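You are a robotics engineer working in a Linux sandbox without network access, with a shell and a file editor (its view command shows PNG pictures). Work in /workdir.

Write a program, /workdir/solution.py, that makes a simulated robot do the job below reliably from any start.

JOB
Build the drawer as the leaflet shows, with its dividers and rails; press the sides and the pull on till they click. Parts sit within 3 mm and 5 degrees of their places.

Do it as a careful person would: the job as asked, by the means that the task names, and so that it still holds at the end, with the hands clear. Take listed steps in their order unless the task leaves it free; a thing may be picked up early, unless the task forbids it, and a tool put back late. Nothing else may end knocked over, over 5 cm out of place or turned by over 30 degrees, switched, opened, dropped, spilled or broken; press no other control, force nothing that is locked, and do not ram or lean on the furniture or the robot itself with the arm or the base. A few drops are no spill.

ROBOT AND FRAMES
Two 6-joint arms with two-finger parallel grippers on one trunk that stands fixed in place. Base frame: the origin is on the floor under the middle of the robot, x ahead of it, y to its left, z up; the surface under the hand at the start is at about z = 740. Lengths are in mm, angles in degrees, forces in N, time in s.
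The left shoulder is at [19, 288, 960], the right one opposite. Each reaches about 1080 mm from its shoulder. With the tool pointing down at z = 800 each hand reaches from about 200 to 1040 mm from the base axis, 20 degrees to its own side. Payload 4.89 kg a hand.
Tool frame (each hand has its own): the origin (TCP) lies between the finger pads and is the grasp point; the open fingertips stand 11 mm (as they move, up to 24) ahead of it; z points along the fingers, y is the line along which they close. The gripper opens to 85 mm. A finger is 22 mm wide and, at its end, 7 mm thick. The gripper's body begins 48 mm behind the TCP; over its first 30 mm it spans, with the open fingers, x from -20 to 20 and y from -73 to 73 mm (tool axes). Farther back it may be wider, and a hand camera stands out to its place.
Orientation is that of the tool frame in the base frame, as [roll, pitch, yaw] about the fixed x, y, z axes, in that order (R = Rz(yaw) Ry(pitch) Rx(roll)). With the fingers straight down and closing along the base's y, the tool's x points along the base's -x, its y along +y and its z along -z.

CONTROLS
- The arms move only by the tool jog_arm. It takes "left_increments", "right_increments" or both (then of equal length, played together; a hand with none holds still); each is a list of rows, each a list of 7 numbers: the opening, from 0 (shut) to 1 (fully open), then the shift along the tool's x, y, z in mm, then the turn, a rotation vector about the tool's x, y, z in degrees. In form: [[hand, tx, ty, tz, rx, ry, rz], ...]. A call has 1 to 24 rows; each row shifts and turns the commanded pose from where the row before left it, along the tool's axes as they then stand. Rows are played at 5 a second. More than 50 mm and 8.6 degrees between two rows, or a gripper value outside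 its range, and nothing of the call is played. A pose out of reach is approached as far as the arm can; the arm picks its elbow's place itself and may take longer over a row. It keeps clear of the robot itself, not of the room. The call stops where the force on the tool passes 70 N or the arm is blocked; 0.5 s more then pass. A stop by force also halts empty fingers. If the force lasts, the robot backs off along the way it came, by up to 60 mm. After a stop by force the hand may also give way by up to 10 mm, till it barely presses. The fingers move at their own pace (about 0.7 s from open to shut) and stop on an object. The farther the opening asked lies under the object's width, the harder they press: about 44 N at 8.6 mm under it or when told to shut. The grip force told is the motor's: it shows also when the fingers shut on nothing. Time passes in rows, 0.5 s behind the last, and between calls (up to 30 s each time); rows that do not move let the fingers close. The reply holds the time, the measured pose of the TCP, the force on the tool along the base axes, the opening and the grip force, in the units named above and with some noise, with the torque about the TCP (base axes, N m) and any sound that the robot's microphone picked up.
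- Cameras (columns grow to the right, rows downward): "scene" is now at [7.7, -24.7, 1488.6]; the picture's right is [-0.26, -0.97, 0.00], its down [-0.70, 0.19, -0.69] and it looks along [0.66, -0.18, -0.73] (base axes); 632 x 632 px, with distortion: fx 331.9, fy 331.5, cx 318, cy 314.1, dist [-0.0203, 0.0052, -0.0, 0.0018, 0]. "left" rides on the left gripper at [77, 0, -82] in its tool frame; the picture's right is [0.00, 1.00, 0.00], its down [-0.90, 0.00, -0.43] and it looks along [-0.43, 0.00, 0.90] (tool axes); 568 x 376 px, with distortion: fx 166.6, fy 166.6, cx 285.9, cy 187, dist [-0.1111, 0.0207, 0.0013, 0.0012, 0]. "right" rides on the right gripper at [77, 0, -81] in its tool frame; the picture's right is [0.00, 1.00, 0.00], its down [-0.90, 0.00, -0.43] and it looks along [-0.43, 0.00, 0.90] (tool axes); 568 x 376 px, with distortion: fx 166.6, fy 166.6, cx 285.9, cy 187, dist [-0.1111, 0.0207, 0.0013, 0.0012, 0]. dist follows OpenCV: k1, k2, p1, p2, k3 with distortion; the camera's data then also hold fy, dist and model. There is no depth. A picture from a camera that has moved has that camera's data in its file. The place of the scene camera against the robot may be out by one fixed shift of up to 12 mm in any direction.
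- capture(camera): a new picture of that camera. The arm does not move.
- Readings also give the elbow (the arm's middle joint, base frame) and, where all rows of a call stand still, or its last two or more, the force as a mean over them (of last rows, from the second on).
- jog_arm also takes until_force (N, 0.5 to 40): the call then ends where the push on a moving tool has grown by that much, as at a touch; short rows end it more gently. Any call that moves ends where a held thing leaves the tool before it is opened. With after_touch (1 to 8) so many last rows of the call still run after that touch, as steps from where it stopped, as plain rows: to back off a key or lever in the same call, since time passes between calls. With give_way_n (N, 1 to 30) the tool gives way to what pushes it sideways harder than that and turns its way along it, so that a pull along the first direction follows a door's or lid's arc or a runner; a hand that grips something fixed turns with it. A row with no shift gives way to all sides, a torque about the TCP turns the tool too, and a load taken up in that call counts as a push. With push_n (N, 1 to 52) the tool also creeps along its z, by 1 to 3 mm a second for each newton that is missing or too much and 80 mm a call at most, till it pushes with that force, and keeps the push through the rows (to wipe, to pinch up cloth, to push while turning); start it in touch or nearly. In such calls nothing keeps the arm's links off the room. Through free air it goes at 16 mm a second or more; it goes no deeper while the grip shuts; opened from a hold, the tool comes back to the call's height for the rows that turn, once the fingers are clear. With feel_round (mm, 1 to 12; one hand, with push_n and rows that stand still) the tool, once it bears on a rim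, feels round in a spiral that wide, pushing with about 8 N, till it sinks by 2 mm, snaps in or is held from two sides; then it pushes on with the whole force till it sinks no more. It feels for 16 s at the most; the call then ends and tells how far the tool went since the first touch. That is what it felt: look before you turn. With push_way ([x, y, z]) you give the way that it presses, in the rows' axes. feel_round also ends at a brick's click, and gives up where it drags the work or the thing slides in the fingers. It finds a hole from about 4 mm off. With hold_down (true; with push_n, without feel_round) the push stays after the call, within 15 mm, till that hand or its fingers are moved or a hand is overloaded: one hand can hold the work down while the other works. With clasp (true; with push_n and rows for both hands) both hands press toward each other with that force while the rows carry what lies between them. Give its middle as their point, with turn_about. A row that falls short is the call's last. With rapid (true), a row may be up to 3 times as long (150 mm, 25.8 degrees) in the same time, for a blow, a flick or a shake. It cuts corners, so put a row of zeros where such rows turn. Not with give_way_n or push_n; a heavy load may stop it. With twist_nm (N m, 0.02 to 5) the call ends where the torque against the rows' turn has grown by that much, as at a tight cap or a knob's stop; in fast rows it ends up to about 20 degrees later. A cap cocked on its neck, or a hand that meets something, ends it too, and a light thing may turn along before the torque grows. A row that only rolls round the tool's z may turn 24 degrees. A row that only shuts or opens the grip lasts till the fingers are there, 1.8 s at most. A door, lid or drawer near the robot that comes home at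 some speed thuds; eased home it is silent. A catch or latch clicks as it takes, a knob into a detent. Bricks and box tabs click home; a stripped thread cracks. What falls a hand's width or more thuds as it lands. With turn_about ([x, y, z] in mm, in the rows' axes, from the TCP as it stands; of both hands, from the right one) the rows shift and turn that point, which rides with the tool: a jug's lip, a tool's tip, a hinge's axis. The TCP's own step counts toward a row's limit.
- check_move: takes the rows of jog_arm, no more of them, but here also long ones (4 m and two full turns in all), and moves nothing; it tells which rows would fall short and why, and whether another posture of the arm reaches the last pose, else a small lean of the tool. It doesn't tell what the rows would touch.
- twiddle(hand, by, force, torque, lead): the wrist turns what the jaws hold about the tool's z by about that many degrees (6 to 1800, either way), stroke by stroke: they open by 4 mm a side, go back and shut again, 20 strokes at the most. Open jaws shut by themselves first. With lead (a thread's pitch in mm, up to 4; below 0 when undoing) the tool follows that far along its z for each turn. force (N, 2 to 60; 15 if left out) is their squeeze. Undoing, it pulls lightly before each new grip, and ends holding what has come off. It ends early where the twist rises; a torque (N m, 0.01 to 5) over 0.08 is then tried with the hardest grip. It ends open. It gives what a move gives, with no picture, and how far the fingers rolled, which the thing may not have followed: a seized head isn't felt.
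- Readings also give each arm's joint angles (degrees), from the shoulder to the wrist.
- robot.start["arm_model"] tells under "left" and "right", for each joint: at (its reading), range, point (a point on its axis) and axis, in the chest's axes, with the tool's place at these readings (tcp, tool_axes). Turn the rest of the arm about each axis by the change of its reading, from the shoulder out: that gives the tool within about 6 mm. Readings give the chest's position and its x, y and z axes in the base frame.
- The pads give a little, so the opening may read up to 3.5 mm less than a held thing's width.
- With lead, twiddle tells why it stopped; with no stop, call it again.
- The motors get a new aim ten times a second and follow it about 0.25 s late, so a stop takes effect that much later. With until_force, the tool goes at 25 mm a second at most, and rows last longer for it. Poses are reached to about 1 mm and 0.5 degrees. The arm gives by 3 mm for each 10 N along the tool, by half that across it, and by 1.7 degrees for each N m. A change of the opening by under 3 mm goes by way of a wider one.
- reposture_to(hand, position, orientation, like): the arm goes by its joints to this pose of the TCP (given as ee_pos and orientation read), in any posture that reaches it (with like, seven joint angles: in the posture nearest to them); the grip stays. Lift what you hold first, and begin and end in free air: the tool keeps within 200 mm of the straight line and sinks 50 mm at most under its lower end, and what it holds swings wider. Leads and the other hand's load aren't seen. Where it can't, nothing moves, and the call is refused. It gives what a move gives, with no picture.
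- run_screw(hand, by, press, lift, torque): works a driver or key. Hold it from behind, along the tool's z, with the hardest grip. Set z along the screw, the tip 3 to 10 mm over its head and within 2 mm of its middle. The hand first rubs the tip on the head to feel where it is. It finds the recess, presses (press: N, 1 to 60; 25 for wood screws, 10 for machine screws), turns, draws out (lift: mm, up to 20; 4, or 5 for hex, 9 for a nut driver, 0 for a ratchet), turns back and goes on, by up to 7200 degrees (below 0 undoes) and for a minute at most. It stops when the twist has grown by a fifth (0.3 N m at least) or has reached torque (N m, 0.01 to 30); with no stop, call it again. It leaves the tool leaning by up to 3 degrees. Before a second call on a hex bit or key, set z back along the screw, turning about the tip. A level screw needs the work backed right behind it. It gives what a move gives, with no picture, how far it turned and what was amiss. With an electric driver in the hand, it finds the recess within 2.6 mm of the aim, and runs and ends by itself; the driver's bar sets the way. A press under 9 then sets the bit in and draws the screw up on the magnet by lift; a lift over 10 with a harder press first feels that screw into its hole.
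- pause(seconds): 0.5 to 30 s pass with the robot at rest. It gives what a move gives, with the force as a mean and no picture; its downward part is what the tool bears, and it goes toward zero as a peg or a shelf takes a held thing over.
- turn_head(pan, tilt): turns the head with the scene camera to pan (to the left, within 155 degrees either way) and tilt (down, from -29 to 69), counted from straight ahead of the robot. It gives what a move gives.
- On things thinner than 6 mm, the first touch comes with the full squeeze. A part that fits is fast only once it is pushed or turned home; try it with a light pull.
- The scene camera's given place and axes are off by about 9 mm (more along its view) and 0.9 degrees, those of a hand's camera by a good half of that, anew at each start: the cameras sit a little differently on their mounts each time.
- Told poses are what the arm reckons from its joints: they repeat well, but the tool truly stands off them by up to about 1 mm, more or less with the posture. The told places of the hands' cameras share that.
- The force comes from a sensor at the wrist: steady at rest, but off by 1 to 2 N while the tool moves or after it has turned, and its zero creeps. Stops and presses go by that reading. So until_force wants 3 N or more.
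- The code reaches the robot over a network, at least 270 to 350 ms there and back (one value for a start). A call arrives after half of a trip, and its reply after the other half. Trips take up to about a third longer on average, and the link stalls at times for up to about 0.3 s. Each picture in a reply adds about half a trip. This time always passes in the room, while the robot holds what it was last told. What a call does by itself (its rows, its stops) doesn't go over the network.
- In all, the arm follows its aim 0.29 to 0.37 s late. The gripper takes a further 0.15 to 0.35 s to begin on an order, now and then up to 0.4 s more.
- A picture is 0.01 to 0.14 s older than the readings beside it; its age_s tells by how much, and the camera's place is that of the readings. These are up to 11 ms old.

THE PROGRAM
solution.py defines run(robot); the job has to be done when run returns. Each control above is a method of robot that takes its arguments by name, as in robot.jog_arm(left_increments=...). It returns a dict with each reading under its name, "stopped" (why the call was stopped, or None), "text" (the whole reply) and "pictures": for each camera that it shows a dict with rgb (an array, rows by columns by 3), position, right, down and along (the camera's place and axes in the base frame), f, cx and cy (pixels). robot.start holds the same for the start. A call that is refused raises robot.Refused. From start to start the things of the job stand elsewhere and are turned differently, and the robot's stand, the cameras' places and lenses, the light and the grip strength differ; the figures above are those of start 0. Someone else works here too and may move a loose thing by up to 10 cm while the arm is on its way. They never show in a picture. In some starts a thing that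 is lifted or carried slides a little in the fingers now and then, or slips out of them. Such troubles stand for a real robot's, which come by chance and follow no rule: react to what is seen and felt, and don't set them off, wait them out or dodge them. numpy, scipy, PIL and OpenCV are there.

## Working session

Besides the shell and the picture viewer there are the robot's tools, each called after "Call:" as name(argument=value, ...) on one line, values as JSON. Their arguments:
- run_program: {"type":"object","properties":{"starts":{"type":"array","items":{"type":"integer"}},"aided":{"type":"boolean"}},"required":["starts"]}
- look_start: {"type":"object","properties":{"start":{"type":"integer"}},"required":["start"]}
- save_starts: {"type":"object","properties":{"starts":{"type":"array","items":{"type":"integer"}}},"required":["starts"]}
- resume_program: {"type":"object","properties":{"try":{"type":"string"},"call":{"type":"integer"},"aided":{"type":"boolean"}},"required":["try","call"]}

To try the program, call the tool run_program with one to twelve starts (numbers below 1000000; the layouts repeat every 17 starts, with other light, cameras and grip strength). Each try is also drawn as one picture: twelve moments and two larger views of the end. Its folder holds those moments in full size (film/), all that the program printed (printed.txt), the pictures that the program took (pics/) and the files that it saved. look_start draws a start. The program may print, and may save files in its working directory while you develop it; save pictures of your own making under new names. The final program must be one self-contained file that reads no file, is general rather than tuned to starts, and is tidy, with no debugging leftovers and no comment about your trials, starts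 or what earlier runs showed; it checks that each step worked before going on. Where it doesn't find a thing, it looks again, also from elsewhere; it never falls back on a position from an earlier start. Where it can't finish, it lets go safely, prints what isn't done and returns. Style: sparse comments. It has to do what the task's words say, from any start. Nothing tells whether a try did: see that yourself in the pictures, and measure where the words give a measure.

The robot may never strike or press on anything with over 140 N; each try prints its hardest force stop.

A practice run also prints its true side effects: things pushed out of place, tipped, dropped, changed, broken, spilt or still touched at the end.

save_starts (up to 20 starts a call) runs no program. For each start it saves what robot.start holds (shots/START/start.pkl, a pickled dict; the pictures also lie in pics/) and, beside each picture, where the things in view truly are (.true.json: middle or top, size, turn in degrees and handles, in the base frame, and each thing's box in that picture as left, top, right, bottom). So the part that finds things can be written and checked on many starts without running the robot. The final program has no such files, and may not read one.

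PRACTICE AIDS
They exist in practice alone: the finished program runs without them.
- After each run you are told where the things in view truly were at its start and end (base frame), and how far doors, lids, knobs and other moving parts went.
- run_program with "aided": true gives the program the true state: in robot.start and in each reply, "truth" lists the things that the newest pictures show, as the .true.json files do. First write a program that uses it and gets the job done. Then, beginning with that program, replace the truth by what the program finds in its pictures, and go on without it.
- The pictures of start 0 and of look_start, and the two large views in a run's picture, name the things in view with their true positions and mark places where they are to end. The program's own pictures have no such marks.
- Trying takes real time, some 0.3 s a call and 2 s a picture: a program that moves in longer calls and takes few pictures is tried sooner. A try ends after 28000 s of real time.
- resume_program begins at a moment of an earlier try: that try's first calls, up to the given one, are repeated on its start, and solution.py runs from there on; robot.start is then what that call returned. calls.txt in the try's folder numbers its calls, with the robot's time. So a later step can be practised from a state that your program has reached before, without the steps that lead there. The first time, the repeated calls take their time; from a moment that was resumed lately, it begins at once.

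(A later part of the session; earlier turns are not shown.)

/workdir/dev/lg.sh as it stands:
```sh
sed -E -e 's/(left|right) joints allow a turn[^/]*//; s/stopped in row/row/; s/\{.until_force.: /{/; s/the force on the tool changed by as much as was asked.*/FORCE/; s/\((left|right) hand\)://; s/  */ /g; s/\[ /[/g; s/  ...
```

```bash
cd /workdir; sh dev/lg.sh $(ls runs | tail -1) 260 | grep -v "^ File\|^ *[~^]*$\|^ try\|^ return\|^ if att"
```

```text
STEP back call 112
capture keys ['stopped', 'text', 'taken', 'truth', 'pictures']
 there #1 [724.5 -544.8 849. 13.2] [0.74 0.74] like 0.98
 there #2 [724.5 -544.7 849. 13.2] [0.74 0.74 0.48] like 0.99
CHAOS row 10
take back None right grip [-20. 0. -8.] (0.0, ([0., 0.])) gap 32.0 12.1 held [19.88 0. 8.5 0. -0.3 0.] F [0.2 0.6 -2.] call 121 29s
 jog 122 r 16 {} [707.8 -112.4 1021.2] F [0.4 0.1 0.2] T [-0.03 0.05 0.] gap 0.0 / heard: thud
set_in TROUBLE the back slipped out of the fingers
search #8 [(([657., -341., 746., -90., -9., 9.]), array([666.5, -390.3, 746.]), (4, 0, 4, 0, 1.5, 0))] TRUE [([667.0, -389.0, 746.0], 11.0, 90, [740.0, 752.0])] 54s
 jog 136 r 19 {4} [666.8 -390.5 775.7] F [0.2 0.2 0.8] T [-0.03 -0.01 0.01] gap 0.0 / row 14 FORCE
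 slide right [-103.12 -19.76 0.] [568. -409.7 775.7] (10.798952795803094, ([0.45, -0.22])) F [7.1 4.1 16.6]
drag [558.6 -360.6 746. 10.8] 51s
search #13 [(([558., -360., 746., -90., -9., 9.]), array([567.2, -409.4, 746.]), (4, 0, 4, 0, 1.5, 0))] TRUE [([568.0, -408.0, 746.0], 11.0, 90, [740.0, 752.0])] 48s
 there #14 [558.2 -359.9 746. 10.9] [0.75 0.77] like 0.76
 there #15 [558.1 -359.8 746. 10.9] [0.75 0.77 0.67] like 0.77
take back None right grip [-40. -9.98 -10.8] (0.0, ([0., 43.])) gap 42.092728725369824 13.6 held [39.94 0. 4.45 0. 0.03 0.] F [0.1 -3.2 3.8] call 160 43s
 line #17 D [721.1 -178.6 -8.6] s 0.57 0.52 0.62 0.61 held [40.2 0.1 -0.4] 0.2 off [0.1 -1. 99.8 -0.4 0.1 -0.2] true dz -0.8 h 2/0.5
 line #19 D [721. -178.4 -8.6] s 0.55 0.53 0.63 0.66 held [40.2 0.2 -0.3] 0.2 off [0.5 0.6 83.6 0. -0. 0.3] true dz -1.6 h 0/0.1
 line #21 D [721.5 -178.4 -8.8] s 0.54 0.57 0.58 0.74 held [40.3 0.2 0.4] -0.0 off [-0.9 0.4 68.1 0.1 -0.1 0.3] true dz -2.1 h 1/0.6
 jog 176 r 8 {10} [699.1 -60.1 857.] F [-0.8 0.4 -0.3] T [0.08 -0.01 0.1] gap 12.1 / row 8 FORCE
 line #23 D [722. -177.7 -8.6] s 0.55 0.54 0.57 0.76 held [40. 0.5 -0.4] 0.0 off [-0.1 0.3 0.6 -0.1 -0.1 -0.] true dz -0.6 h 0/0.5
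 insert above seat 1.3 F [-0.8 0.4 -0.3] set() call 178
 sits True [0.3 0.3 0.1 -0.2 0.1 -0.2] s 0.69 0.71
set back None call 184 88s
work TROUBLE enough
END 187 calls 27 shots 340 s jog 205 capture 43
```

```bash
cd /workdir && ls && ls dev dev/src && wc -l dev/src/* solution.py && cat dev/mk.sh
```

```text
__pycache__
dev
pics
runs
shots
solution.py
start0
view
dev:
cal0.py
cam.py
chaos.py
drops.py
e1.py
e2.py
ed.py
ex1.py
ex2.py
ld.py
lg.sh
lg2.sh
lib0.py
m1.py
mk.sh
resume.py
src
src_015
src_016
src_020
src_025
st.py
t1.py
t10.py
t11.py
t12.py
t13.py
t14.py
t15.py
t16.py
t17.py
t18.py
t19.py
t2.py
t3.py
t4.py
t5.py
t6.py
t7.py
t8.py
t9.py
topple.py
trace.py
v0.py

dev/src:
00_head.py
10_vision.py
15_parts.py
17_stray.py
20_arm.py
30_plan.py
40_job.py
90_dev.py
    78 dev/src/00_head.py
   273 dev/src/10_vision.py
   193 dev/src/15_parts.py
   163 dev/src/17_stray.py
   226 dev/src/20_arm.py
   236 dev/src/30_plan.py
   505 dev/src/40_job.py
    89 dev/src/90_dev.py
  1795 solution.py
  3558 total
cd /workdir
if [ "$1" = final ]; then cat dev/src/[0-8]*.py > solution.py; else
cat dev/src/[0-8]*.py > solution.py
python3 - <<'X'
import os
s=open('dev/src/90_dev.py').read()
inc=open('dev/trace.py').read()+(open('dev/patch.py').read() if os.path.exists('dev/patch.py') else '')
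open('solution.py','a').write(s.replace('#INCLUDE\n',inc))
X
fi
python3 -m py_compile solution.py && wc -l solution.py
```

```bash
cd /workdir && cat dev/src/00_head* dev/src/10_vision*
```

```text
"""Builds the drawer of the leaflet: sides, back, dividers, front, rails, pull."""
import collections
import functools
import itertools
import re
from dataclasses import dataclass

import cv2
import numpy as np
from scipy.spatial.distance import cdist
from scipy.spatial.transform import Rotation

TABLE = 740.0
UP = np.array([0.0, 0.0, 1.0])
DOWN = np.diag([-1.0, 1.0, -1.0])
LEVEL = (10, 10, 0, 0, 0, 3)
UPRIGHT = (4, 4, 0, 0, 0, 1.5)
STANDING = (4, 4, 0, 3, 0, 1.5)
LYING = (4, 0, 4, 0, 1.5, 0)
ANYHOW = (6, 3, 3, 4, 2, 2)
STIRS = (1.2, 1.6, 2.0, 2.5, 1.6, 3.0)
STEEP = np.cos(np.radians(56))
SWAY = (0.4, 0.4, 0.6, 0.06, 0.06, 0.06)


class Trouble(Exception):
    pass


def turn(degrees):
    return Rotation.from_rotvec(np.array(degrees, float), degrees=True).as_matrix()


def turn_of(matrix):
    return Rotation.from_matrix(matrix).as_rotvec(degrees=True)


def wrap(degrees):
    return (degrees + 180.0) % 360.0 - 180.0


def unit(v):
    return v / np.linalg.norm(v, axis=-1, keepdims=True)


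def without(things, thing):
    return [other for other in things if other is not thing]


class Pose:
    def __init__(self, p=(0, 0, 0), R=np.eye(3)):
        self.p, self.R = np.array(p, float), R

    @staticmethod
    def flat(x, y, z, yaw):
        return Pose((x, y, z), turn((0, 0, yaw)))

    def __mul__(self, other):
        return Pose(self(other.p), self.R @ other.R)

    def __call__(self, points):
        return np.asarray(points, float) @ self.R.T + self.p

    def inv(self):
        return Pose(-self.p @ self.R, self.R.T)

    def shifted(self, by):
        return Pose(self.p + by, self.R)

    def raised(self, by):
        return self.shifted(UP * by)

    def toward(self, other, share):
        return Pose(self.p + share * (other.p - self.p), self.R @ turn(share * turn_of(self.R.T @ other.R)))

    @property
    def yaw(self):
        return float(np.degrees(np.arctan2(self.R[1, 0], self.R[0, 0])))


class Frame:
    """A pose that a fit may adjust, given in its parent: the room (None), a frame, or one of a view's two hands."""
    LOOKING, HOLDING = "hand", "holder"

    def __init__(self, local, parent=None):
        self.local, self.parent = local, parent

    def chain(self, view=None):
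        parent = getattr(view, self.parent) if isinstance(self.parent, str) else self.parent
        links = parent.chain(view) if parent else []
        return links + [(self, links[-1][1] * self.local if links else self.local)]

    def seen(self, view=None):
        return self.chain(view)[-1][1]

    @property
    def pose(self):
        return self.seen()


class Shape:
    """Solid boxes, boxes cut out of them and flat marks, each as (x0, x1, y0, y1, z0, z1).

    The origin is the middle of the top face of the first box, x runs along its length."""

    def __init__(self, solids, cuts=(), marks=()):
        self.boxes = np.sort(np.array(solids, float).reshape(-1, 3, 2))
        self.size, self.middle = np.diff(self.boxes[0]).ravel(), self.boxes[0].mean(1)
        cuts = np.sort(np.array(cuts, float).reshape(-1, 3, 2))
        marks = np.sort(np.array(marks, float).reshape(-1, 3, 2))
        samples = []
        for box in [*self.boxes, *cuts, *marks]:
            for axis in range(3):
                length = box[axis, 1] - box[axis, 0]
                if length < 3:
                    continue
                margin = min(3.0, length * 0.4)
                spots = np.linspace(box[axis, 0] + margin, box[axis, 1] - margin, int(np.clip(length / 4, 3, 40)))
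                i, j = (axis + 1) % 3, (axis + 2) % 3
                for a, b in itertools.product(set(box[i]), set(box[j])):
                    rows = np.zeros((len(spots), 4, 3))
                    rows[:, 0, axis], rows[:, 0, i], rows[:, 0, j] = spots, a, b
                    rows[:, 1, axis] = min(2.0, length * 0.2)
                    rows[:, 2, i], rows[:, 3, j] = box[i].sum() - 2 * a, box[j].sum() - 2 * b
                    samples.append(rows)
        samples = np.concatenate(samples)
        filled = lambda p: within(p, self.boxes) & ~within(p, cuts)
        a, b = (0.05 * np.sign(samples[:, k]) for k in (2, 3))
        quarters = sum(filled(samples[:, 0] + s * a + t * b).astype(int) for s in (1, -1) for t in (1, -1))
        samples = samples[(quarters % 2 == 1) | ~a.any(1) | ~b.any(1)]
        self.points, self.tangents, self.faces = samples[:, 0], samples[:, 1], samples[:, 2:]

    def face(self, roll):
        """The frame of the long face that is turned so far from the top, with the box's width and height below it."""
        width, height = self.size[[2, 1] if roll % 180 else [1, 2]]
        return Pose(self.middle, turn((roll, 0, 0))) * Pose((0, 0, height / 2)), width, height


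def within(points, boxes, margin=0.0):
    p = points[:, None]
    return ((p > boxes[..., 0] - margin) & (p < boxes[..., 1] + margin)).all(2).any(1)


def hidden(points, eye, things, view):
    """Tells for each point whether one of the things lies between it and the eye."""
    result = np.zeros(len(points), bool)
    for thing in things:
        back = thing.seen(view).inv()
        start = back(eye)
        rays = back(points) - start
        rays[np.abs(rays) < 1e-9] = 1e-9
        cuts = (thing.shape.boxes + [0.15, -0.15] - start[:, None]) / rays[:, None, :, None]
        enter, leave = cuts.min(3).max(2), cuts.max(3).min(2)
        result |= ((enter < leave) & (enter < 1) & (leave > 0)).any(1)
    return result


def sample(image, uv, method=cv2.INTER_LINEAR):
    flat = uv.reshape(-1, 2).astype("f4")
    padded = np.resize(flat, (-(-len(flat) // 1024) or 1, 1024, 2))
    values = cv2.remap(image, padded, None, method, borderMode=cv2.BORDER_REPLICATE)
    return values.reshape(-1, *image.shape[2:])[:len(flat)].reshape(uv.shape[:-1] + image.shape[2:])


def doubled(image):
    gx, gy = (cv2.Sobel(image, cv2.CV_32F, *order, scale=0.125) for order in ((1, 0), (0, 1)))
    xx, yy, xy = (cv2.transform(a * b, np.ones((1, 3))) for a, b in ((gx, gx), (gy, gy), (gx, gy)))
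    return np.stack([xx - yy, 2 * xy], -1) / (cv2.dilate(xx + yy, np.ones((3, 3))) + 0.002)[..., None]


class View:
    def __init__(self, picture, arm=None):
        told = told_pose(picture)
        self.hand = self.holder = Frame(told * arm.mount.inv() if arm else told)
        self.tool = self.hand.local
        self.camera = arm.camera if arm else self.hand
        self.gap = arm.gap if arm else None
        self.focus = np.array([picture["f"], picture["fy"]])
        self.centre = np.array([picture["cx"], picture["cy"]])
        self.dist = picture["dist"]
        self.screens = []
        self.rgb = cv2.GaussianBlur(picture["rgb"].astype("f4"), (0, 0), 0.6)
        self.log = np.log(self.rgb + 25)

    @property
    def pose(self):
        return self.camera.seen(self)

    def grain(self):
        """The picture's edges as double-angle vectors."""
        return cv2.GaussianBlur(doubled(self.log), (0, 0), 0.9)

    def project(self, points):
        c = self.pose.inv()(points)
        depth = np.maximum(c[..., 2], 0.4 * np.linalg.norm(c, axis=-1) + 1e-6)
        x, y = c[..., 0] / depth, c[..., 1] / depth
        k1, k2, p1, p2, k3 = self.dist
        r = x * x + y * y
        s = 1 + r * (k1 + r * (k2 + r * k3))
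        bent = np.stack([x * s + 2 * p1 * x * y + p2 * (r + 2 * x * x),
                         y * s + p1 * (r + 2 * y * y) + 2 * p2 * x * y], -1)
        return np.where((depth > c[..., 2])[..., None], -99.0, bent * self.focus + self.centre)

    def shows(self, uv):
        height, width = self.rgb.shape[:2]
        u, v = uv[..., 0], uv[..., 1]
        inside = (u > 3) & (u < width - 4) & (v > 3) & (v < height - 4)
        if self.gap is None:
            return inside
        off, low = np.abs(u - self.centre[0]), v - self.centre[1] - 10
        fingers = (low > 0) & (off < 0.75 * self.gap + 32 + 1.45 * low)
        between = (off < 0.74 * self.gap - 8) & (low < 98)
        return inside & (between | ~fingers)

    def colours(self, points, things=()):
        uv = self.project(points)
        return sample(self.rgb, uv[self.shows(uv) & ~hidden(points, self.pose.p, things, self)])

    def outline(self, thing, things):
        """The thing's edge points that this view can tell apart, with their pixels and normals."""
        pose, shape, eye = thing.seen(self), thing.shape, self.pose.p
        points, tangents = pose(shape.points), shape.tangents @ pose.R.T
        uv = self.project(points)
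        along = self.project(points + tangents) - uv
        normals = unit(along[:, ::-1] * [1, -1] + 1e-9)
        keep = self.shows(uv) & (np.linalg.norm(along, axis=1) > 0.25)
        for face, other in ((0, 1), (1, 0)):
            across = shape.faces[:, face] @ pose.R.T
            width = np.abs(((self.project(points + across / 20) - uv) * normals).sum(1)) * 20
            facing = ((shape.faces[:, other] @ pose.R.T) * (eye - points)).sum(1) < 0
            keep &= ~(facing & (width < 2.0))
        keep[keep] = ~hidden(points[keep], eye, {thing, *things, *self.screens}, self)
        return points[keep], uv[keep], along[keep], normals[keep]

    def edges(self, uv, along, normals, reach):
        """Offset (pixels) and clearness of the likeliest edge across each point."""
        steps = np.arange(-np.ceil(reach) - 1, np.ceil(reach) + 1.1, 0.5)
        line = uv[:, None] + steps[:, None] * normals[:, None]
        profile = sum(sample(self.rgb, line + k * along[:, None], cv2.INTER_CUBIC) for k in (-1, 0, 1)) / 3
        slope = np.linalg.norm(profile[:, 2:] - profile[:, :-2], axis=2)
        before, peak, after = slope[:, :-2], slope[:, 1:-1], slope[:, 2:]
        offsets = steps[2:-2] + 0.25 * (before - after) / np.minimum(before - 2 * peak + after, -1e-6)
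        noise = 3.0 + 0.03 * profile[:, 2:-2].mean(2) + 0.2 * slope.max(1, keepdims=True)
        clear = np.where((peak >= before) & (peak > after), peak ** 2 / (peak ** 2 + noise ** 2), 0.0)
        best = np.arange(len(uv)), np.argmax(clear / (1 + (1.5 * offsets / reach) ** 2), 1)
        return np.clip(offsets[best], -9, 9), clear[best]


def told_pose(picture):
    axes = np.stack([picture[name] for name in ("right", "down", "along")], 1)
    return Pose(picture["position"], Rotation.from_matrix(axes).as_matrix())


def fit(views, things, free, others=(), reaches=(3.0, 2.0, 1.5, 1.0), priors=None):
    """Adjusts the free frames ({frame: six spreads in mm and degrees}) till the things' edges meet the pictures'."""
    frames = list(free)
    priors = {frame: (priors or {}).get(frame, frame.local) for frame in frames}
    stiffness = np.concatenate([1 / np.maximum(free[frame], 1e-3) ** 2 for frame in frames])
    for reach in reaches:
        found = []
        for view, thing in itertools.product(views, things):
            points, uv, along, normals = view.outline(thing, [*things, *others])
            if len(points):
                offsets, clear = view.edges(uv, along, normals, reach)
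                found.append((view, thing, thing.seen(view).inv()(points), uv + offsets[:, None] * normals, normals, clear))
        for _ in range(3):
            drift = [priors[frame].inv() * frame.local for frame in frames]
            matrix = np.diag(stiffness)
            vector = -stiffness * np.concatenate([np.r_[d.p, turn_of(d.R)] for d in drift])
            for view, thing, local, edge, normals, clear in found:
                points = thing.seen(view)(local)
                moved = view.project(points[:, None] + np.vstack([np.zeros(3), 0.1 * np.eye(3)]))
                across = ((moved - edge[:, None]) * normals[:, None]).sum(2)
                miss, slope = across[:, 0], (across[:, 1:] - across[:, :1]) / 0.1
                rows = np.zeros((len(points), 6 * len(frames)))
                for sign, links in ((1, thing.chain(view)), (-1, view.camera.chain(view))):
                    for frame, pose in links:
                        if frame in free:
                            k = 6 * frames.index(frame)
                            rows[:, k:k + 3] += sign * slope @ pose.R
                            rows[:, k + 3:k + 6] += sign * np.radians(np.cross(points - pose.p, slope)) @ pose.R
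                weight = clear / (1 + (2.0 * miss / reach) ** 2) ** 2
                matrix += rows.T @ (rows * weight[:, None])
                vector -= rows.T @ (weight * miss)
            for frame, step in zip(frames, np.linalg.solve(matrix, vector).reshape(-1, 6)):
                frame.local = frame.local * Pose(step[:3], turn(step[3:]))


def agreement(views, thing, others=(), reach=1.5):
    """For each visible edge point of the thing, how well the pictures bear it out (0 to 1)."""
    scores = [np.zeros(0)]
    for view in views:
        points, uv, along, normals = view.outline(thing, others)
        if len(points):
            offsets, clear = view.edges(uv, along, normals, reach)
            scores.append(clear * np.exp(-1.75 * (offsets / reach) ** 2))
    return np.concatenate(scores)


def support(views, thing, others=(), reach=1.5):
    scores = agreement(views, thing, others, reach)
    return scores.sum() / (len(scores) + 10)


def overall(views, things, others=()):
    scores = np.concatenate([agreement(views, thing, [*things, *others]) for thing in things])
    return scores.sum() / (len(scores) + 10)


def edge_field(views, frame, xs, ys):
    """The edges that the views show on a plane, as double-angle vectors averaged over the views."""
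    coarse = frame(np.stack([*np.meshgrid(xs[::4], ys[::4]), np.zeros((len(ys[::4]), len(xs[::4])))], -1))
    index = np.stack(np.meshgrid(np.arange(len(xs)), np.arange(len(ys))), -1).astype("f4") / 4
    spread = lambda values: cv2.remap(values.astype("f4"), index, None, cv2.INTER_LINEAR, borderMode=cv2.BORDER_REPLICATE)
    field, total = 0.0, 0.0
    for view in views:
        uv = view.project(coarse)
        shown = cv2.erode(view.shows(uv).astype("u1"), np.ones((3, 3)))
        weight = spread(shown * np.maximum(unit(view.pose.p - coarse)[..., 2], 0) ** 3)
        flat = cv2.remap(view.log, spread(uv), None, cv2.INTER_CUBIC)
        field = field + weight * (doubled(flat) @ (1, 1j))
        total = total + weight
    return field / (total + 0.15 * total.max() + 1e-6)


def outlines(views, area, half, z, size, count, cell=2.0):
    """Poses of level rectangles of this size at height z that the views agree on, best first."""
    xs, ys = (np.arange(-h, h + 1, cell) for h in half)
    frame = Pose((*area.p[:2], z), area.R)
    field = edge_field(views, frame, xs, ys)
    best, best_yaw = np.full(field.shape, -1.0), np.zeros(field.shape)
    radius = int(np.hypot(size[0], size[1]) / 2 / cell) + 2
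    x, y = np.meshgrid(*[np.arange(-radius, radius + 1, dtype="f4") * cell] * 2)
    for yaw in np.linspace(0, np.pi, int(1.6 * radius), endpoint=False):
        a = np.abs(x * np.cos(yaw) + y * np.sin(yaw)) - size[0] / 2
        b = np.abs(y * np.cos(yaw) - x * np.sin(yaw)) - size[1] / 2
        flanks, ends = np.maximum(1 - np.abs(b) / cell, 0) * (a < 0), np.maximum(1 - np.abs(a) / cell, 0) * (b < 0)
        kernel = 0.25 * ends / ends.sum() - 0.75 * flanks / flanks.sum()
        score = cv2.filter2D((field * np.exp(-2j * yaw)).real.astype("f4"), -1, kernel.astype("f4"),
                             borderType=cv2.BORDER_CONSTANT)
        best_yaw[score > best] = yaw
        best = np.maximum(best, score)
    poses, grid = [], np.stack([*np.meshgrid(xs, ys), np.zeros(field.shape)], -1)
    for _ in range(count):
        row, column = np.unravel_index(best.argmax(), best.shape)
        local = Pose.flat(xs[column], ys[row], 0, np.degrees(best_yaw[row, column]))
        poses.append(frame * local)
        near = np.abs(local.inv()(grid))
        best[(near[..., 0] < 0.15 * size[0]) & (near[..., 1] < 6 + 0.15 * size[1])] = -1
    return poses
```

```bash
cd /workdir && cat dev/src/15_parts.py dev/src/17_stray.py
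```

```text
def slab(length, width, height):
    return -length / 2, length / 2, -width / 2, width / 2, -height, 0


def around(x, half_x, y, half_y, z0, z1):
    return x - half_x, x + half_x, y - half_y, y + half_y, z0, z1


def row(xs, y=0.0, z=0.0):
    return np.array([(x, y, z) for x in xs], float)


def side_shape(inward):
    grooves = ((112.7, 13.0), (32.8, 9.0), (-51.2, 9.0), (-112.2, 5.0))
    ribs = [around(x + s * (width + 3) / 2, 1.5, inward * 9.8, 2.8, -75, -0.3) for x, width in grooves for s in (1, -1)]
    return Shape([slab(250, 14, 75), *ribs], marks=[around(-87.6, 15.3, 0, 6, 0, 0)])


def front_shape():
    brackets = [box for s in (1, -1) for box in (
        (s * 105.5, s * 120.3, 21.0, 24.6, -119.3, -44), (s * 85, s * 105.5, 9, 10.7, -109.5, -44),
        (s * 105.5, s * 108.5, 9, 21.0, -109.5, -44), around(s * 100, 8.6, 13.8, 4.8, -37.3, -19.7))]
    return Shape([slab(300, 18, 134), *brackets], [around(x, 5.6, 13.8, 4.8, -34, -19.7) for x in (-100, 100)])


@dataclass(eq=False)
class Kind:
    """patches: points, each set with its colour against the bottom's grey (brightness, redness, blueness).
    mark: how far from the middle the first edge across the top lies. slack: how far off centre it may be held."""
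    name: str
    shape: Shape
    patches: list
    mark: float = 0.0
    slack: float = 0.0
    either_way: bool = False
    flat: bool = False

    @property
    def tops(self):
        return [TABLE + self.shape.size[2] + floor for floor in ((0,) if self.flat else (RACK_FLOOR, 0))]


RACK_FLOOR = 9.0
MIDDLE = row((-60, -25, 0, 25, 60))
STEEL, BLUE = (0.58, 0, 0.04), (0.62, -0.18, 0.13)
BENCH = Kind("table", Shape([slab(1200, 680, 25)]), [])
TABLE_HALF = BENCH.shape.size[:2] / 2
LEAFLET_FOOT = -130
BOTTOM = Kind("bottom", Shape([slab(270, 250, 16), *(around(x, 2, y, 8, 0, 12) for x in (-128, 128) for y in (-88, 70))]),
              [], flat=True)
LABEL = np.concatenate([row(range(-30, 31, 10), y) for y in (-110, -104, -98)])
LEFT = Kind("left side", side_shape(-1), [(MIDDLE, STEEL), (row((-97, -78)), (0.38, 1.0, 0.05))], 60, 20)
RIGHT = Kind("right side", side_shape(1), [(MIDDLE, STEEL), (row((-97, -78)), (0.62, -0.31, 0.41))], 60, 20)
BACK = Kind("back", Shape([slab(241, 12, 100)], [around(x, 5.5, -3, 3, -14, 0) for x in (-100, 100)]),
            [(MIDDLE, (1.27, 0, 0))], 120.5, 40)
CROSS = Kind("cross divider", Shape([slab(241, 8, 60)], [around(x, 4.5, 0, 4, -30, 0) for x in (-40, 40)]),
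             [(MIDDLE, (0.81, 0.24, -0.37))], 120.5, 70, either_way=True)
LONG = Kind("long divider", Shape([slab(228, 8, 60)], [around(x, 4.5, 0, 4, -60, -30) for x in (-42, 42)]),
            [(MIDDLE, (1.05, 0.08, -0.17))], 114, 70, either_way=True)
FRONT = Kind("front", front_shape(), [(MIDDLE, (0.97, 0.07, -0.09))], 108, 20)
RAIL = Kind("rail", Shape([slab(237, 10, 18)]),
            [(MIDDLE, (0.73, 0, 0)), (MIDDLE + (0, 16, -18), BLUE), (MIDDLE + (0, -16, -18), BLUE)], 118.5, 50,
            either_way=True, flat=True)
PULL = Kind("pull", Shape([slab(120, 46, 19)], [around(0, 60, y, 9.6, -19, -2.5) for y in (-11, 11)]),
            [(row((-40, 0, 40)), (0.2, 0.05, 0))], 60, 0, flat=True)
HAND = Kind("hand", Shape([around(0, 45, 0, 45, -300, -80), around(0, 20, 0, 66, -88, -40), around(0, 19, 0, 42, -40, -15),
                           around(0, 12, 0, 26, -15, 24), around(83, 17, 0, 17, -114, -80)]), [])
BUMP = Kind("bump", Shape([around(0, 4, 0, 3, -2, 4)]), [])
PARTS = FRONT, BACK, LEFT, RIGHT, CROSS, LONG, PULL, RAIL
HALF_TURN = Pose.flat(0, 0, 0, 180)


@dataclass(eq=False)
class Step:
    """place: from the middle of the bottom's top, y toward the back. entries: heights above it where the part may catch."""
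    kind: Kind
    place: Pose
    entries: tuple
    clicks: bool = False

    @property
    def places(self):
        return [self.place, self.place * HALF_TURN] if self.kind.either_way else [self.place]


LEAFLET = [
    Step(LEFT, Pose.flat(-128, 0, 75, 90), (12,), True),
    Step(RIGHT, Pose.flat(128, 0, 75, 90), (12,), True),
    Step(BACK, Pose.flat(0, 112.7, 100, 0), (75,)),
    Step(CROSS, Pose.flat(0, 32.8, 60, 0), (75,)),
    Step(CROSS, Pose.flat(0, -51.2, 60, 0), (75,)),
    Step(LONG, Pose.flat(-40, -9.2, 60, 90), (100, 60, 30)),
    Step(LONG, Pose.flat(40, -9.2, 60, 90), (100, 60, 30)),
    Step(FRONT, Pose.flat(0, -135, 119.3, 0), (89, 73)),
    Step(RAIL, Pose.flat(-100, -6.5, 104, 90), (33, 14)),
    Step(RAIL, Pose.flat(100, -6.5, 104, 90), (33, 14)),
    Step(PULL, Pose.flat(0, -146.2, 121.8, 0), (16.5,), True),
]


class Thing(Frame):
    def __init__(self, kind, local, parent=None, freedom=None):
        super().__init__(local, parent)
        self.kind, self.shape, self.lost = kind, kind.shape, False
        self.freedom = freedom or (UPRIGHT if kind.flat else STANDING)


def uppermost(thing):
    return max((0, 90, 180, 270), key=lambda roll: (thing.pose.R @ turn((roll, 0, 0)))[2, 2])


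def likeness(views, thing, others, grey, patches=None):
    """How well the thing's colours suit its kind, from 0 to 1."""
    scores = []
    for points, (bright, red, blue) in patches or thing.kind.patches:
        seen = np.concatenate([view.colours(thing.seen(view)(points), [thing, *others]) for view in views])
        if not len(seen):
            scores.append(0.5)
            continue
        colour = np.median(seen, 0) + 4
        r, g, b = np.log(colour / grey)
        light = g - np.log(bright)
        hue, wanted = np.array([r - g, b - g]), np.array([red, blue])
        wanted = wanted * np.clip(hue @ wanted / (wanted @ wanted + 0.02), 1, 1.8)
        miss = np.linalg.norm(hue - wanted) / (0.09 + 0.18 * np.linalg.norm(wanted) + 2.5 / colour[1])
        scores.append(np.exp(-0.5 * (miss ** 2 + max(light / 0.5, -light / 1.4) ** 2)))
    return min(scores)


def greenness(views, pose):
    """How green the spot is where a bottom at this pose would bear its label."""
    values = [0.0]
    for view in views:
        label, plain = view.colours(pose(LABEL)), view.colours(pose(MIDDLE))
        if len(label) and len(plain):
            r, g, b = np.log((label + 10) / (np.median(plain, 0) + 10)).T
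            values.append(np.percentile(np.minimum(g - r, g - b), 70))
    return np.percentile(values, 70) if len(views) > 1 else values[-1]


def misfit(shape, one, two):
    """How far the ends of a shape's box lie apart at two poses."""
    ends = np.concatenate([row((-0.5, 0.5), 0, z) for z in (0, -0.5)]) * shape.size
    return np.linalg.norm(one(ends) - two(ends), axis=1).max()


def overlap(thing, others, margin=1.0):
    """Tells whether the thing's footprint runs into another's."""
    for a, b in [pair for other in others for pair in ((thing, other), (other, thing))]:
        points = (b.pose.inv() * a.pose)(a.shape.points)
        if (np.abs(points[:, :2]) < b.shape.size[:2] / 2 - margin).all(1).any():
            return True
    return False


def refit(thing, views, others, shifts=(0, 6, -6, 12, -12)):
    """Fits a loose thing anew, starting from these shifts across it."""
    before, fits = thing.local, []
    for shift in shifts:
        thing.local = before.shifted(shift * np.cross(UP, before.R[:, 0]))
        fit(views, [thing], {thing: thing.freedom}, others, reaches=(4, 2.5, 1.5, 1))
        fits.append((support(views, thing, others) - 0.004 * abs(shift), thing.local))
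    thing.local = max(fits, key=lambda pair: pair[0])[1]


def match(kind, pose, views, known, grey):
    """A thing of this kind fitted near the pose, whichever way round suits, and how well it suits."""
    ways = [Thing(kind, way) for way in (pose, pose * HALF_TURN)]
    if kind.either_way or kind is PULL:
        # The pull looks alike both ways round: the way that clips on is found by trying.
        ways = [max(ways, key=lambda thing: thing.pose.R[:, 1] @ pose.p)]
    ways = [thing for thing in ways if not overlap(thing, known) and likeness(views, thing, known, grey) > 0.15]
    for thing in ways:
        fit(views, [thing], {thing: thing.freedom}, known, reaches=(2.0, 1.2))
    if not ways:
        return 0.0, None
    thing = max(ways, key=lambda thing: (agreement(views, thing, known) - 0.3).sum())
    return support(views, thing, known) * likeness(views, thing, known, grey) ** 0.3, thing


def find(kind, count, views, area, half, known, grey):
    """The upright things of this kind that the views show in the area, apart from the known ones."""
    rivals = [other for other in without(PARTS, kind) if other.tops == kind.tops]
    found = [match(kind, pose, views, known, grey)
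             for z in kind.tops for pose in outlines(views, area, half, z, kind.shape.size, 6 + 2 * count)]
    things = []
    for score, thing in sorted(found, key=lambda pair: -pair[0]):
        if score > 0.33 and len(things) < count and not overlap(thing, things):
            if all(match(rival, thing.pose, views, known, grey)[0] < score for rival in rivals):
                things.append(thing)
    return things


def strokes(view, things):
    """The straight edges in a picture that none of the things accounts for, each as the rays to its two ends."""
    grey = np.clip((view.log.mean(2) - 3.2) * 104, 0, 255).astype("u1")
    ends = cv2.createLineSegmentDetector(scale=1.0, quant=1.2).detect(grey)[0].reshape(-1, 2, 2).astype(float)
    ends = ends[(np.linalg.norm(ends[:, 1] - ends[:, 0], axis=1) > 12) & view.shows(ends.mean(1))]
    known = np.zeros(grey.shape, "u1")
    for thing in things:
        for u, v in view.outline(thing, things)[1].round().astype(int):
            cv2.circle(known, (u, v), 2, 1, -1)
    ends = ends[sample(known, np.linspace(ends[:, 0], ends[:, 1], 12), cv2.INTER_NEAREST).mean(0) < 0.7]
    lens = np.array([[view.focus[0], 0, view.centre[0]], [0, view.focus[1], view.centre[1]], [0, 0, 1]])
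    flat = cv2.undistortPointsIter(ends.reshape(-1, 1, 2), lens, np.array(view.dist), None, None, (cv2.TERM_CRITERIA_COUNT, 30, 0))
    return unit(np.insert(flat.reshape(-1, 2, 2), 2, 1.0, axis=2)) @ view.pose.R.T


def traced_in(view, points, tangents):
    """How clearly the view shows an edge running along each tangent (-1 to 1), and where it can tell."""
    uv = view.project(points)
    t = unit(view.project(points + tangents) - uv + 1e-9)
    grain, shown = sample(view.grain, uv), view.shows(uv)
    return shown * (grain[..., 0] * (t[..., 1] ** 2 - t[..., 0] ** 2) - 2 * grain[..., 1] * t[..., 0] * t[..., 1]), shown


def lines(views, things, area, half, count):
    """The clearest straight edges above an area of the table, each as its middle and its direction."""
    found, rays = [], [strokes(view, things) for view in views]
    for (one, a), (two, b) in itertools.combinations(zip(views, rays), 2):
        base = two.pose.p - one.pose.p
        planes = [unit(np.cross(r[:, 0], r[:, 1])) for r in (a, b)]
        i, j = np.nonzero(np.abs(planes[0] @ planes[1].T) < 0.985)
        first, second, a, b = planes[0][i], planes[1][j], a[i], b[j]
        way = unit(np.cross(first, second))
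        depth_a = (second @ base)[:, None] / (a * second[:, None]).sum(2)
        depth_b = -(first @ base)[:, None] / (b * first[:, None]).sum(2)
        a, b = one.pose.p + a * depth_a[..., None], two.pose.p + b * depth_b[..., None]
        spans = np.sort([(ends * way[:, None]).sum(2) for ends in (a, b)])
        low, high = spans[..., 0].max(0), spans[..., 1].min(0)
        middle = a[:, 0] + way * ((low + high) / 2 - (a[:, 0] * way).sum(1))[:, None]
        keep = (np.minimum(depth_a, depth_b).min(1) > 80) & (high - low > 20) & (np.abs(way[:, 2]) < 0.6)
        keep &= within(area.inv()(middle), np.reshape(around(0, half[0], 0, half[1], -4, 200), (1, 3, 2)))
        found.append(np.stack([middle, way], 1)[keep])
    found = np.concatenate(found)
    points = found[:, :1] + found[:, 1:] * np.linspace(-50, 50, 11)[:, None]
    scores = sum(traced_in(view, points, found[:, 1:])[0] for view in views).mean(1)
    best = []
    while len(best) < count and scores.max(initial=0) > 0:
        middle, way = found[scores.argmax()]
        best.append((middle, way))
        gap = found[:, 0] - middle
        scores[(np.linalg.norm(np.cross(gap, way), axis=1) < 4) & (np.abs(gap @ way) < 120) & (np.abs(found[:, 1] @ way) > 0.997)] = 0
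    return best


def screen(views, size, middles, axes):
    """A quick rating of many poses of a plain box: edges along its outline and none across its broad face."""
    box = Shape([slab(*size)])
    local, tangents, faces = box.points[::5] - box.middle, box.tangents[::5], box.faces[::5]
    face = np.array([(x, 0, z) for x in np.linspace(-0.4, 0.4, 6) for z in (-0.25, 0.0, 0.25)]) * size
    place = lambda vectors: np.einsum("nij,mj->nmi", axes, vectors, optimize=True)
    points, ways, inside = place(local) + middles[:, None], place(tangents), place(face) + middles[:, None]
    total = weight = across = 0.0
    for view in views:
        eye = np.einsum("nij,ni->nj", axes, view.pose.p - middles)[:, None] - local
        facing = ((eye[:, :, None] * faces).sum(3) < 0).any(2)
        clear, shown = traced_in(view, points, ways)
        total, weight = total + (clear * facing).sum(1), weight + (shown * facing).sum(1)
        across = across + np.linalg.norm(sample(view.grain, view.project(inside)), axis=2).mean(1) / len(views)
    return total / (weight + 20) - 0.3 * across * (size[2] > 30)


def boxes_on(views, size, edges, count):
    """Likely poses of a box with one of its long edges on one of these lines, best first."""
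    middles, axes = [], []
    rolls = np.array([turn((roll, 0, 0)) for roll in range(0, 360, 8)])
    for (middle, way), side in itertools.product(edges, (0.5, -0.5)):
        across = unit(np.cross(UP, way))
        axes.append(np.stack([way, across, np.cross(way, across)], 1) @ rolls)
        middles.append(middle + axes[-1] @ (0, side * size[1], -size[2] / 2))
    middles, axes = np.concatenate(middles), np.concatenate(axes)
    keep = middles[:, 2] - np.abs(axes[:, 2, 1:]) @ size[1:] / 2 > TABLE - 6
    for shifts, kept in (((-0.3, 0, 0.3), 300), (np.arange(-0.24, 0.25, 0.02), count)):
        middles, axes = middles[keep], axes[keep]
        scores = np.array([screen(views, size, middles + axes[..., 0] * shift * size[0], axes) for shift in shifts])
        middles = middles + axes[..., 0] * np.array(shifts)[scores.argmax(0), None] * size[0]
        keep = np.argsort(-scores.max(0))[:300]
    poses = []
    for pose in (Pose(middles[k], axes[k]) for k in keep):
        if len(poses) < count and not any(np.linalg.norm(pose.p - other.p) < 7 for other in poses):
            poses.append(pose)
    return [pose * Pose((0, 0, size[2] / 2)) for pose in poses]


def skin(size):
    """Points just off the long faces of a box."""
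    across = [(s * 0.52, z) for s in (1, -1) for z in (-0.3, 0, 0.3)] + [(0, 0.52), (0, -0.52)]
    across = across if size[2] > size[1] else [pair[::-1] for pair in across]
    return np.array([(x, y, z - 0.5) for x in np.linspace(-0.42, 0.42, 9) for y, z in across]) * size


def rating(views, thing, known, grey, guesses):
    """How well the views bear a thing out, less for lying far from the first guess; nothing where it cannot be."""
    points = thing.pose(thing.shape.points)
    inside = max(within(other.pose.inv()(points), other.shape.boxes[:1], 1).mean() for other in known)
    drift = np.linalg.norm((thing.pose.p - guesses[0].p)[:2]) if guesses else 0
    possible = points[:, 2].min() > TABLE - 4 and inside < 0.2
    colour = likeness(views, thing, known, grey, [(skin(thing.shape.size), thing.kind.patches[0][1])])
    return possible * support(views, thing, known) * colour ** 0.3 - drift / 3000


def which_way(thing, views, known, grey, guesses):
    """The thing as it is, turned over or end for end: whichever suits its details and its last pose."""
    def merit(way):
        x, _, z = np.diag(way.pose.R.T @ guesses[0].R) if guesses else np.zeros(3)
        label = likeness(views, way, known, grey) if way.kind in (LEFT, RIGHT) else 0
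        return (agreement(views, way, known) - 0.3).sum() + 8 * way.pose.R[2, 2] + 20 * np.sign(x) + 8 * z + 60 * label

    middle = Pose(thing.shape.middle)
    ways = [Thing(thing.kind, thing.pose * middle * Pose(R=turn(half_turn)) * middle.inv(), freedom=thing.freedom)
            for half_turn in np.eye(4, 3) * 180]
    for way in ways:
        fit(views, [way], {way: way.freedom}, known, (2, 1.2))
    return max(ways, key=merit)


def stray(kind, views, area, half, known, grey, guesses=()):
    """The thing of this kind that the views show in the area, however it lies. The first guess is its last pose."""
    size, found = kind.shape.size, []
    poses = [*guesses, *boxes_on(views, size, lines(views, known, area, half, 100), 24)]
    poses += [pose for z in kind.tops for pose in outlines(views, area, half, z, size, 4)]
    box, body = Shape([slab(*size)]), [(skin(size), kind.patches[0][1])]
    rate = lambda thing: rating(views, thing, known, grey, guesses)
    for pose in poses:
        thing = Thing(kind, pose)
        thing.shape = box
        if likeness(views, thing, known, grey, body) > 0.05:
            fit(views, [thing], {thing: ANYHOW}, known, (3, 2, 1.2))
            found.append((rate(thing), thing.local))
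    best = [which_way(Thing(kind, pose, freedom=ANYHOW), views, known, grey, guesses)
            for _, pose in sorted(found, key=lambda pair: -pair[0])[:3]]
    thing = max(best, key=rate, default=None)
    return thing if thing and rate(thing) > 0.35 else None


def levelled(thing):
    """The same thing lying level on the table, with the same face up."""
    face = uppermost(thing)
    top, _, height = thing.shape.face(face)
    level = Pose.flat(*thing.pose(thing.shape.middle)[:2], TABLE + height, thing.pose.yaw)
    return Thing(thing.kind, level * top.inv(), freedom=LYING if face % 180 else None)


def seek(kind, views, area, half, known, grey, guesses=()):
    """The likeliest thing of this kind in the area, or None; resting level goes before leaning."""
    options = [(0.06, thing) for thing in find(kind, 1, views, area, half, known, grey)]
    thing = stray(kind, views, area, half, known, grey, guesses)
    if thing:
        level = levelled(thing)
        fit(views, [level], {level: level.freedom}, known, (2, 1.2))
        options += [(0.0, thing), (0.04, level)]
    _, thing = max(options, key=lambda pair: pair[0] + rating(views, pair[1], known, grey, guesses), default=(0, None))
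    return thing and which_way(thing, views, known, grey, guesses)
```

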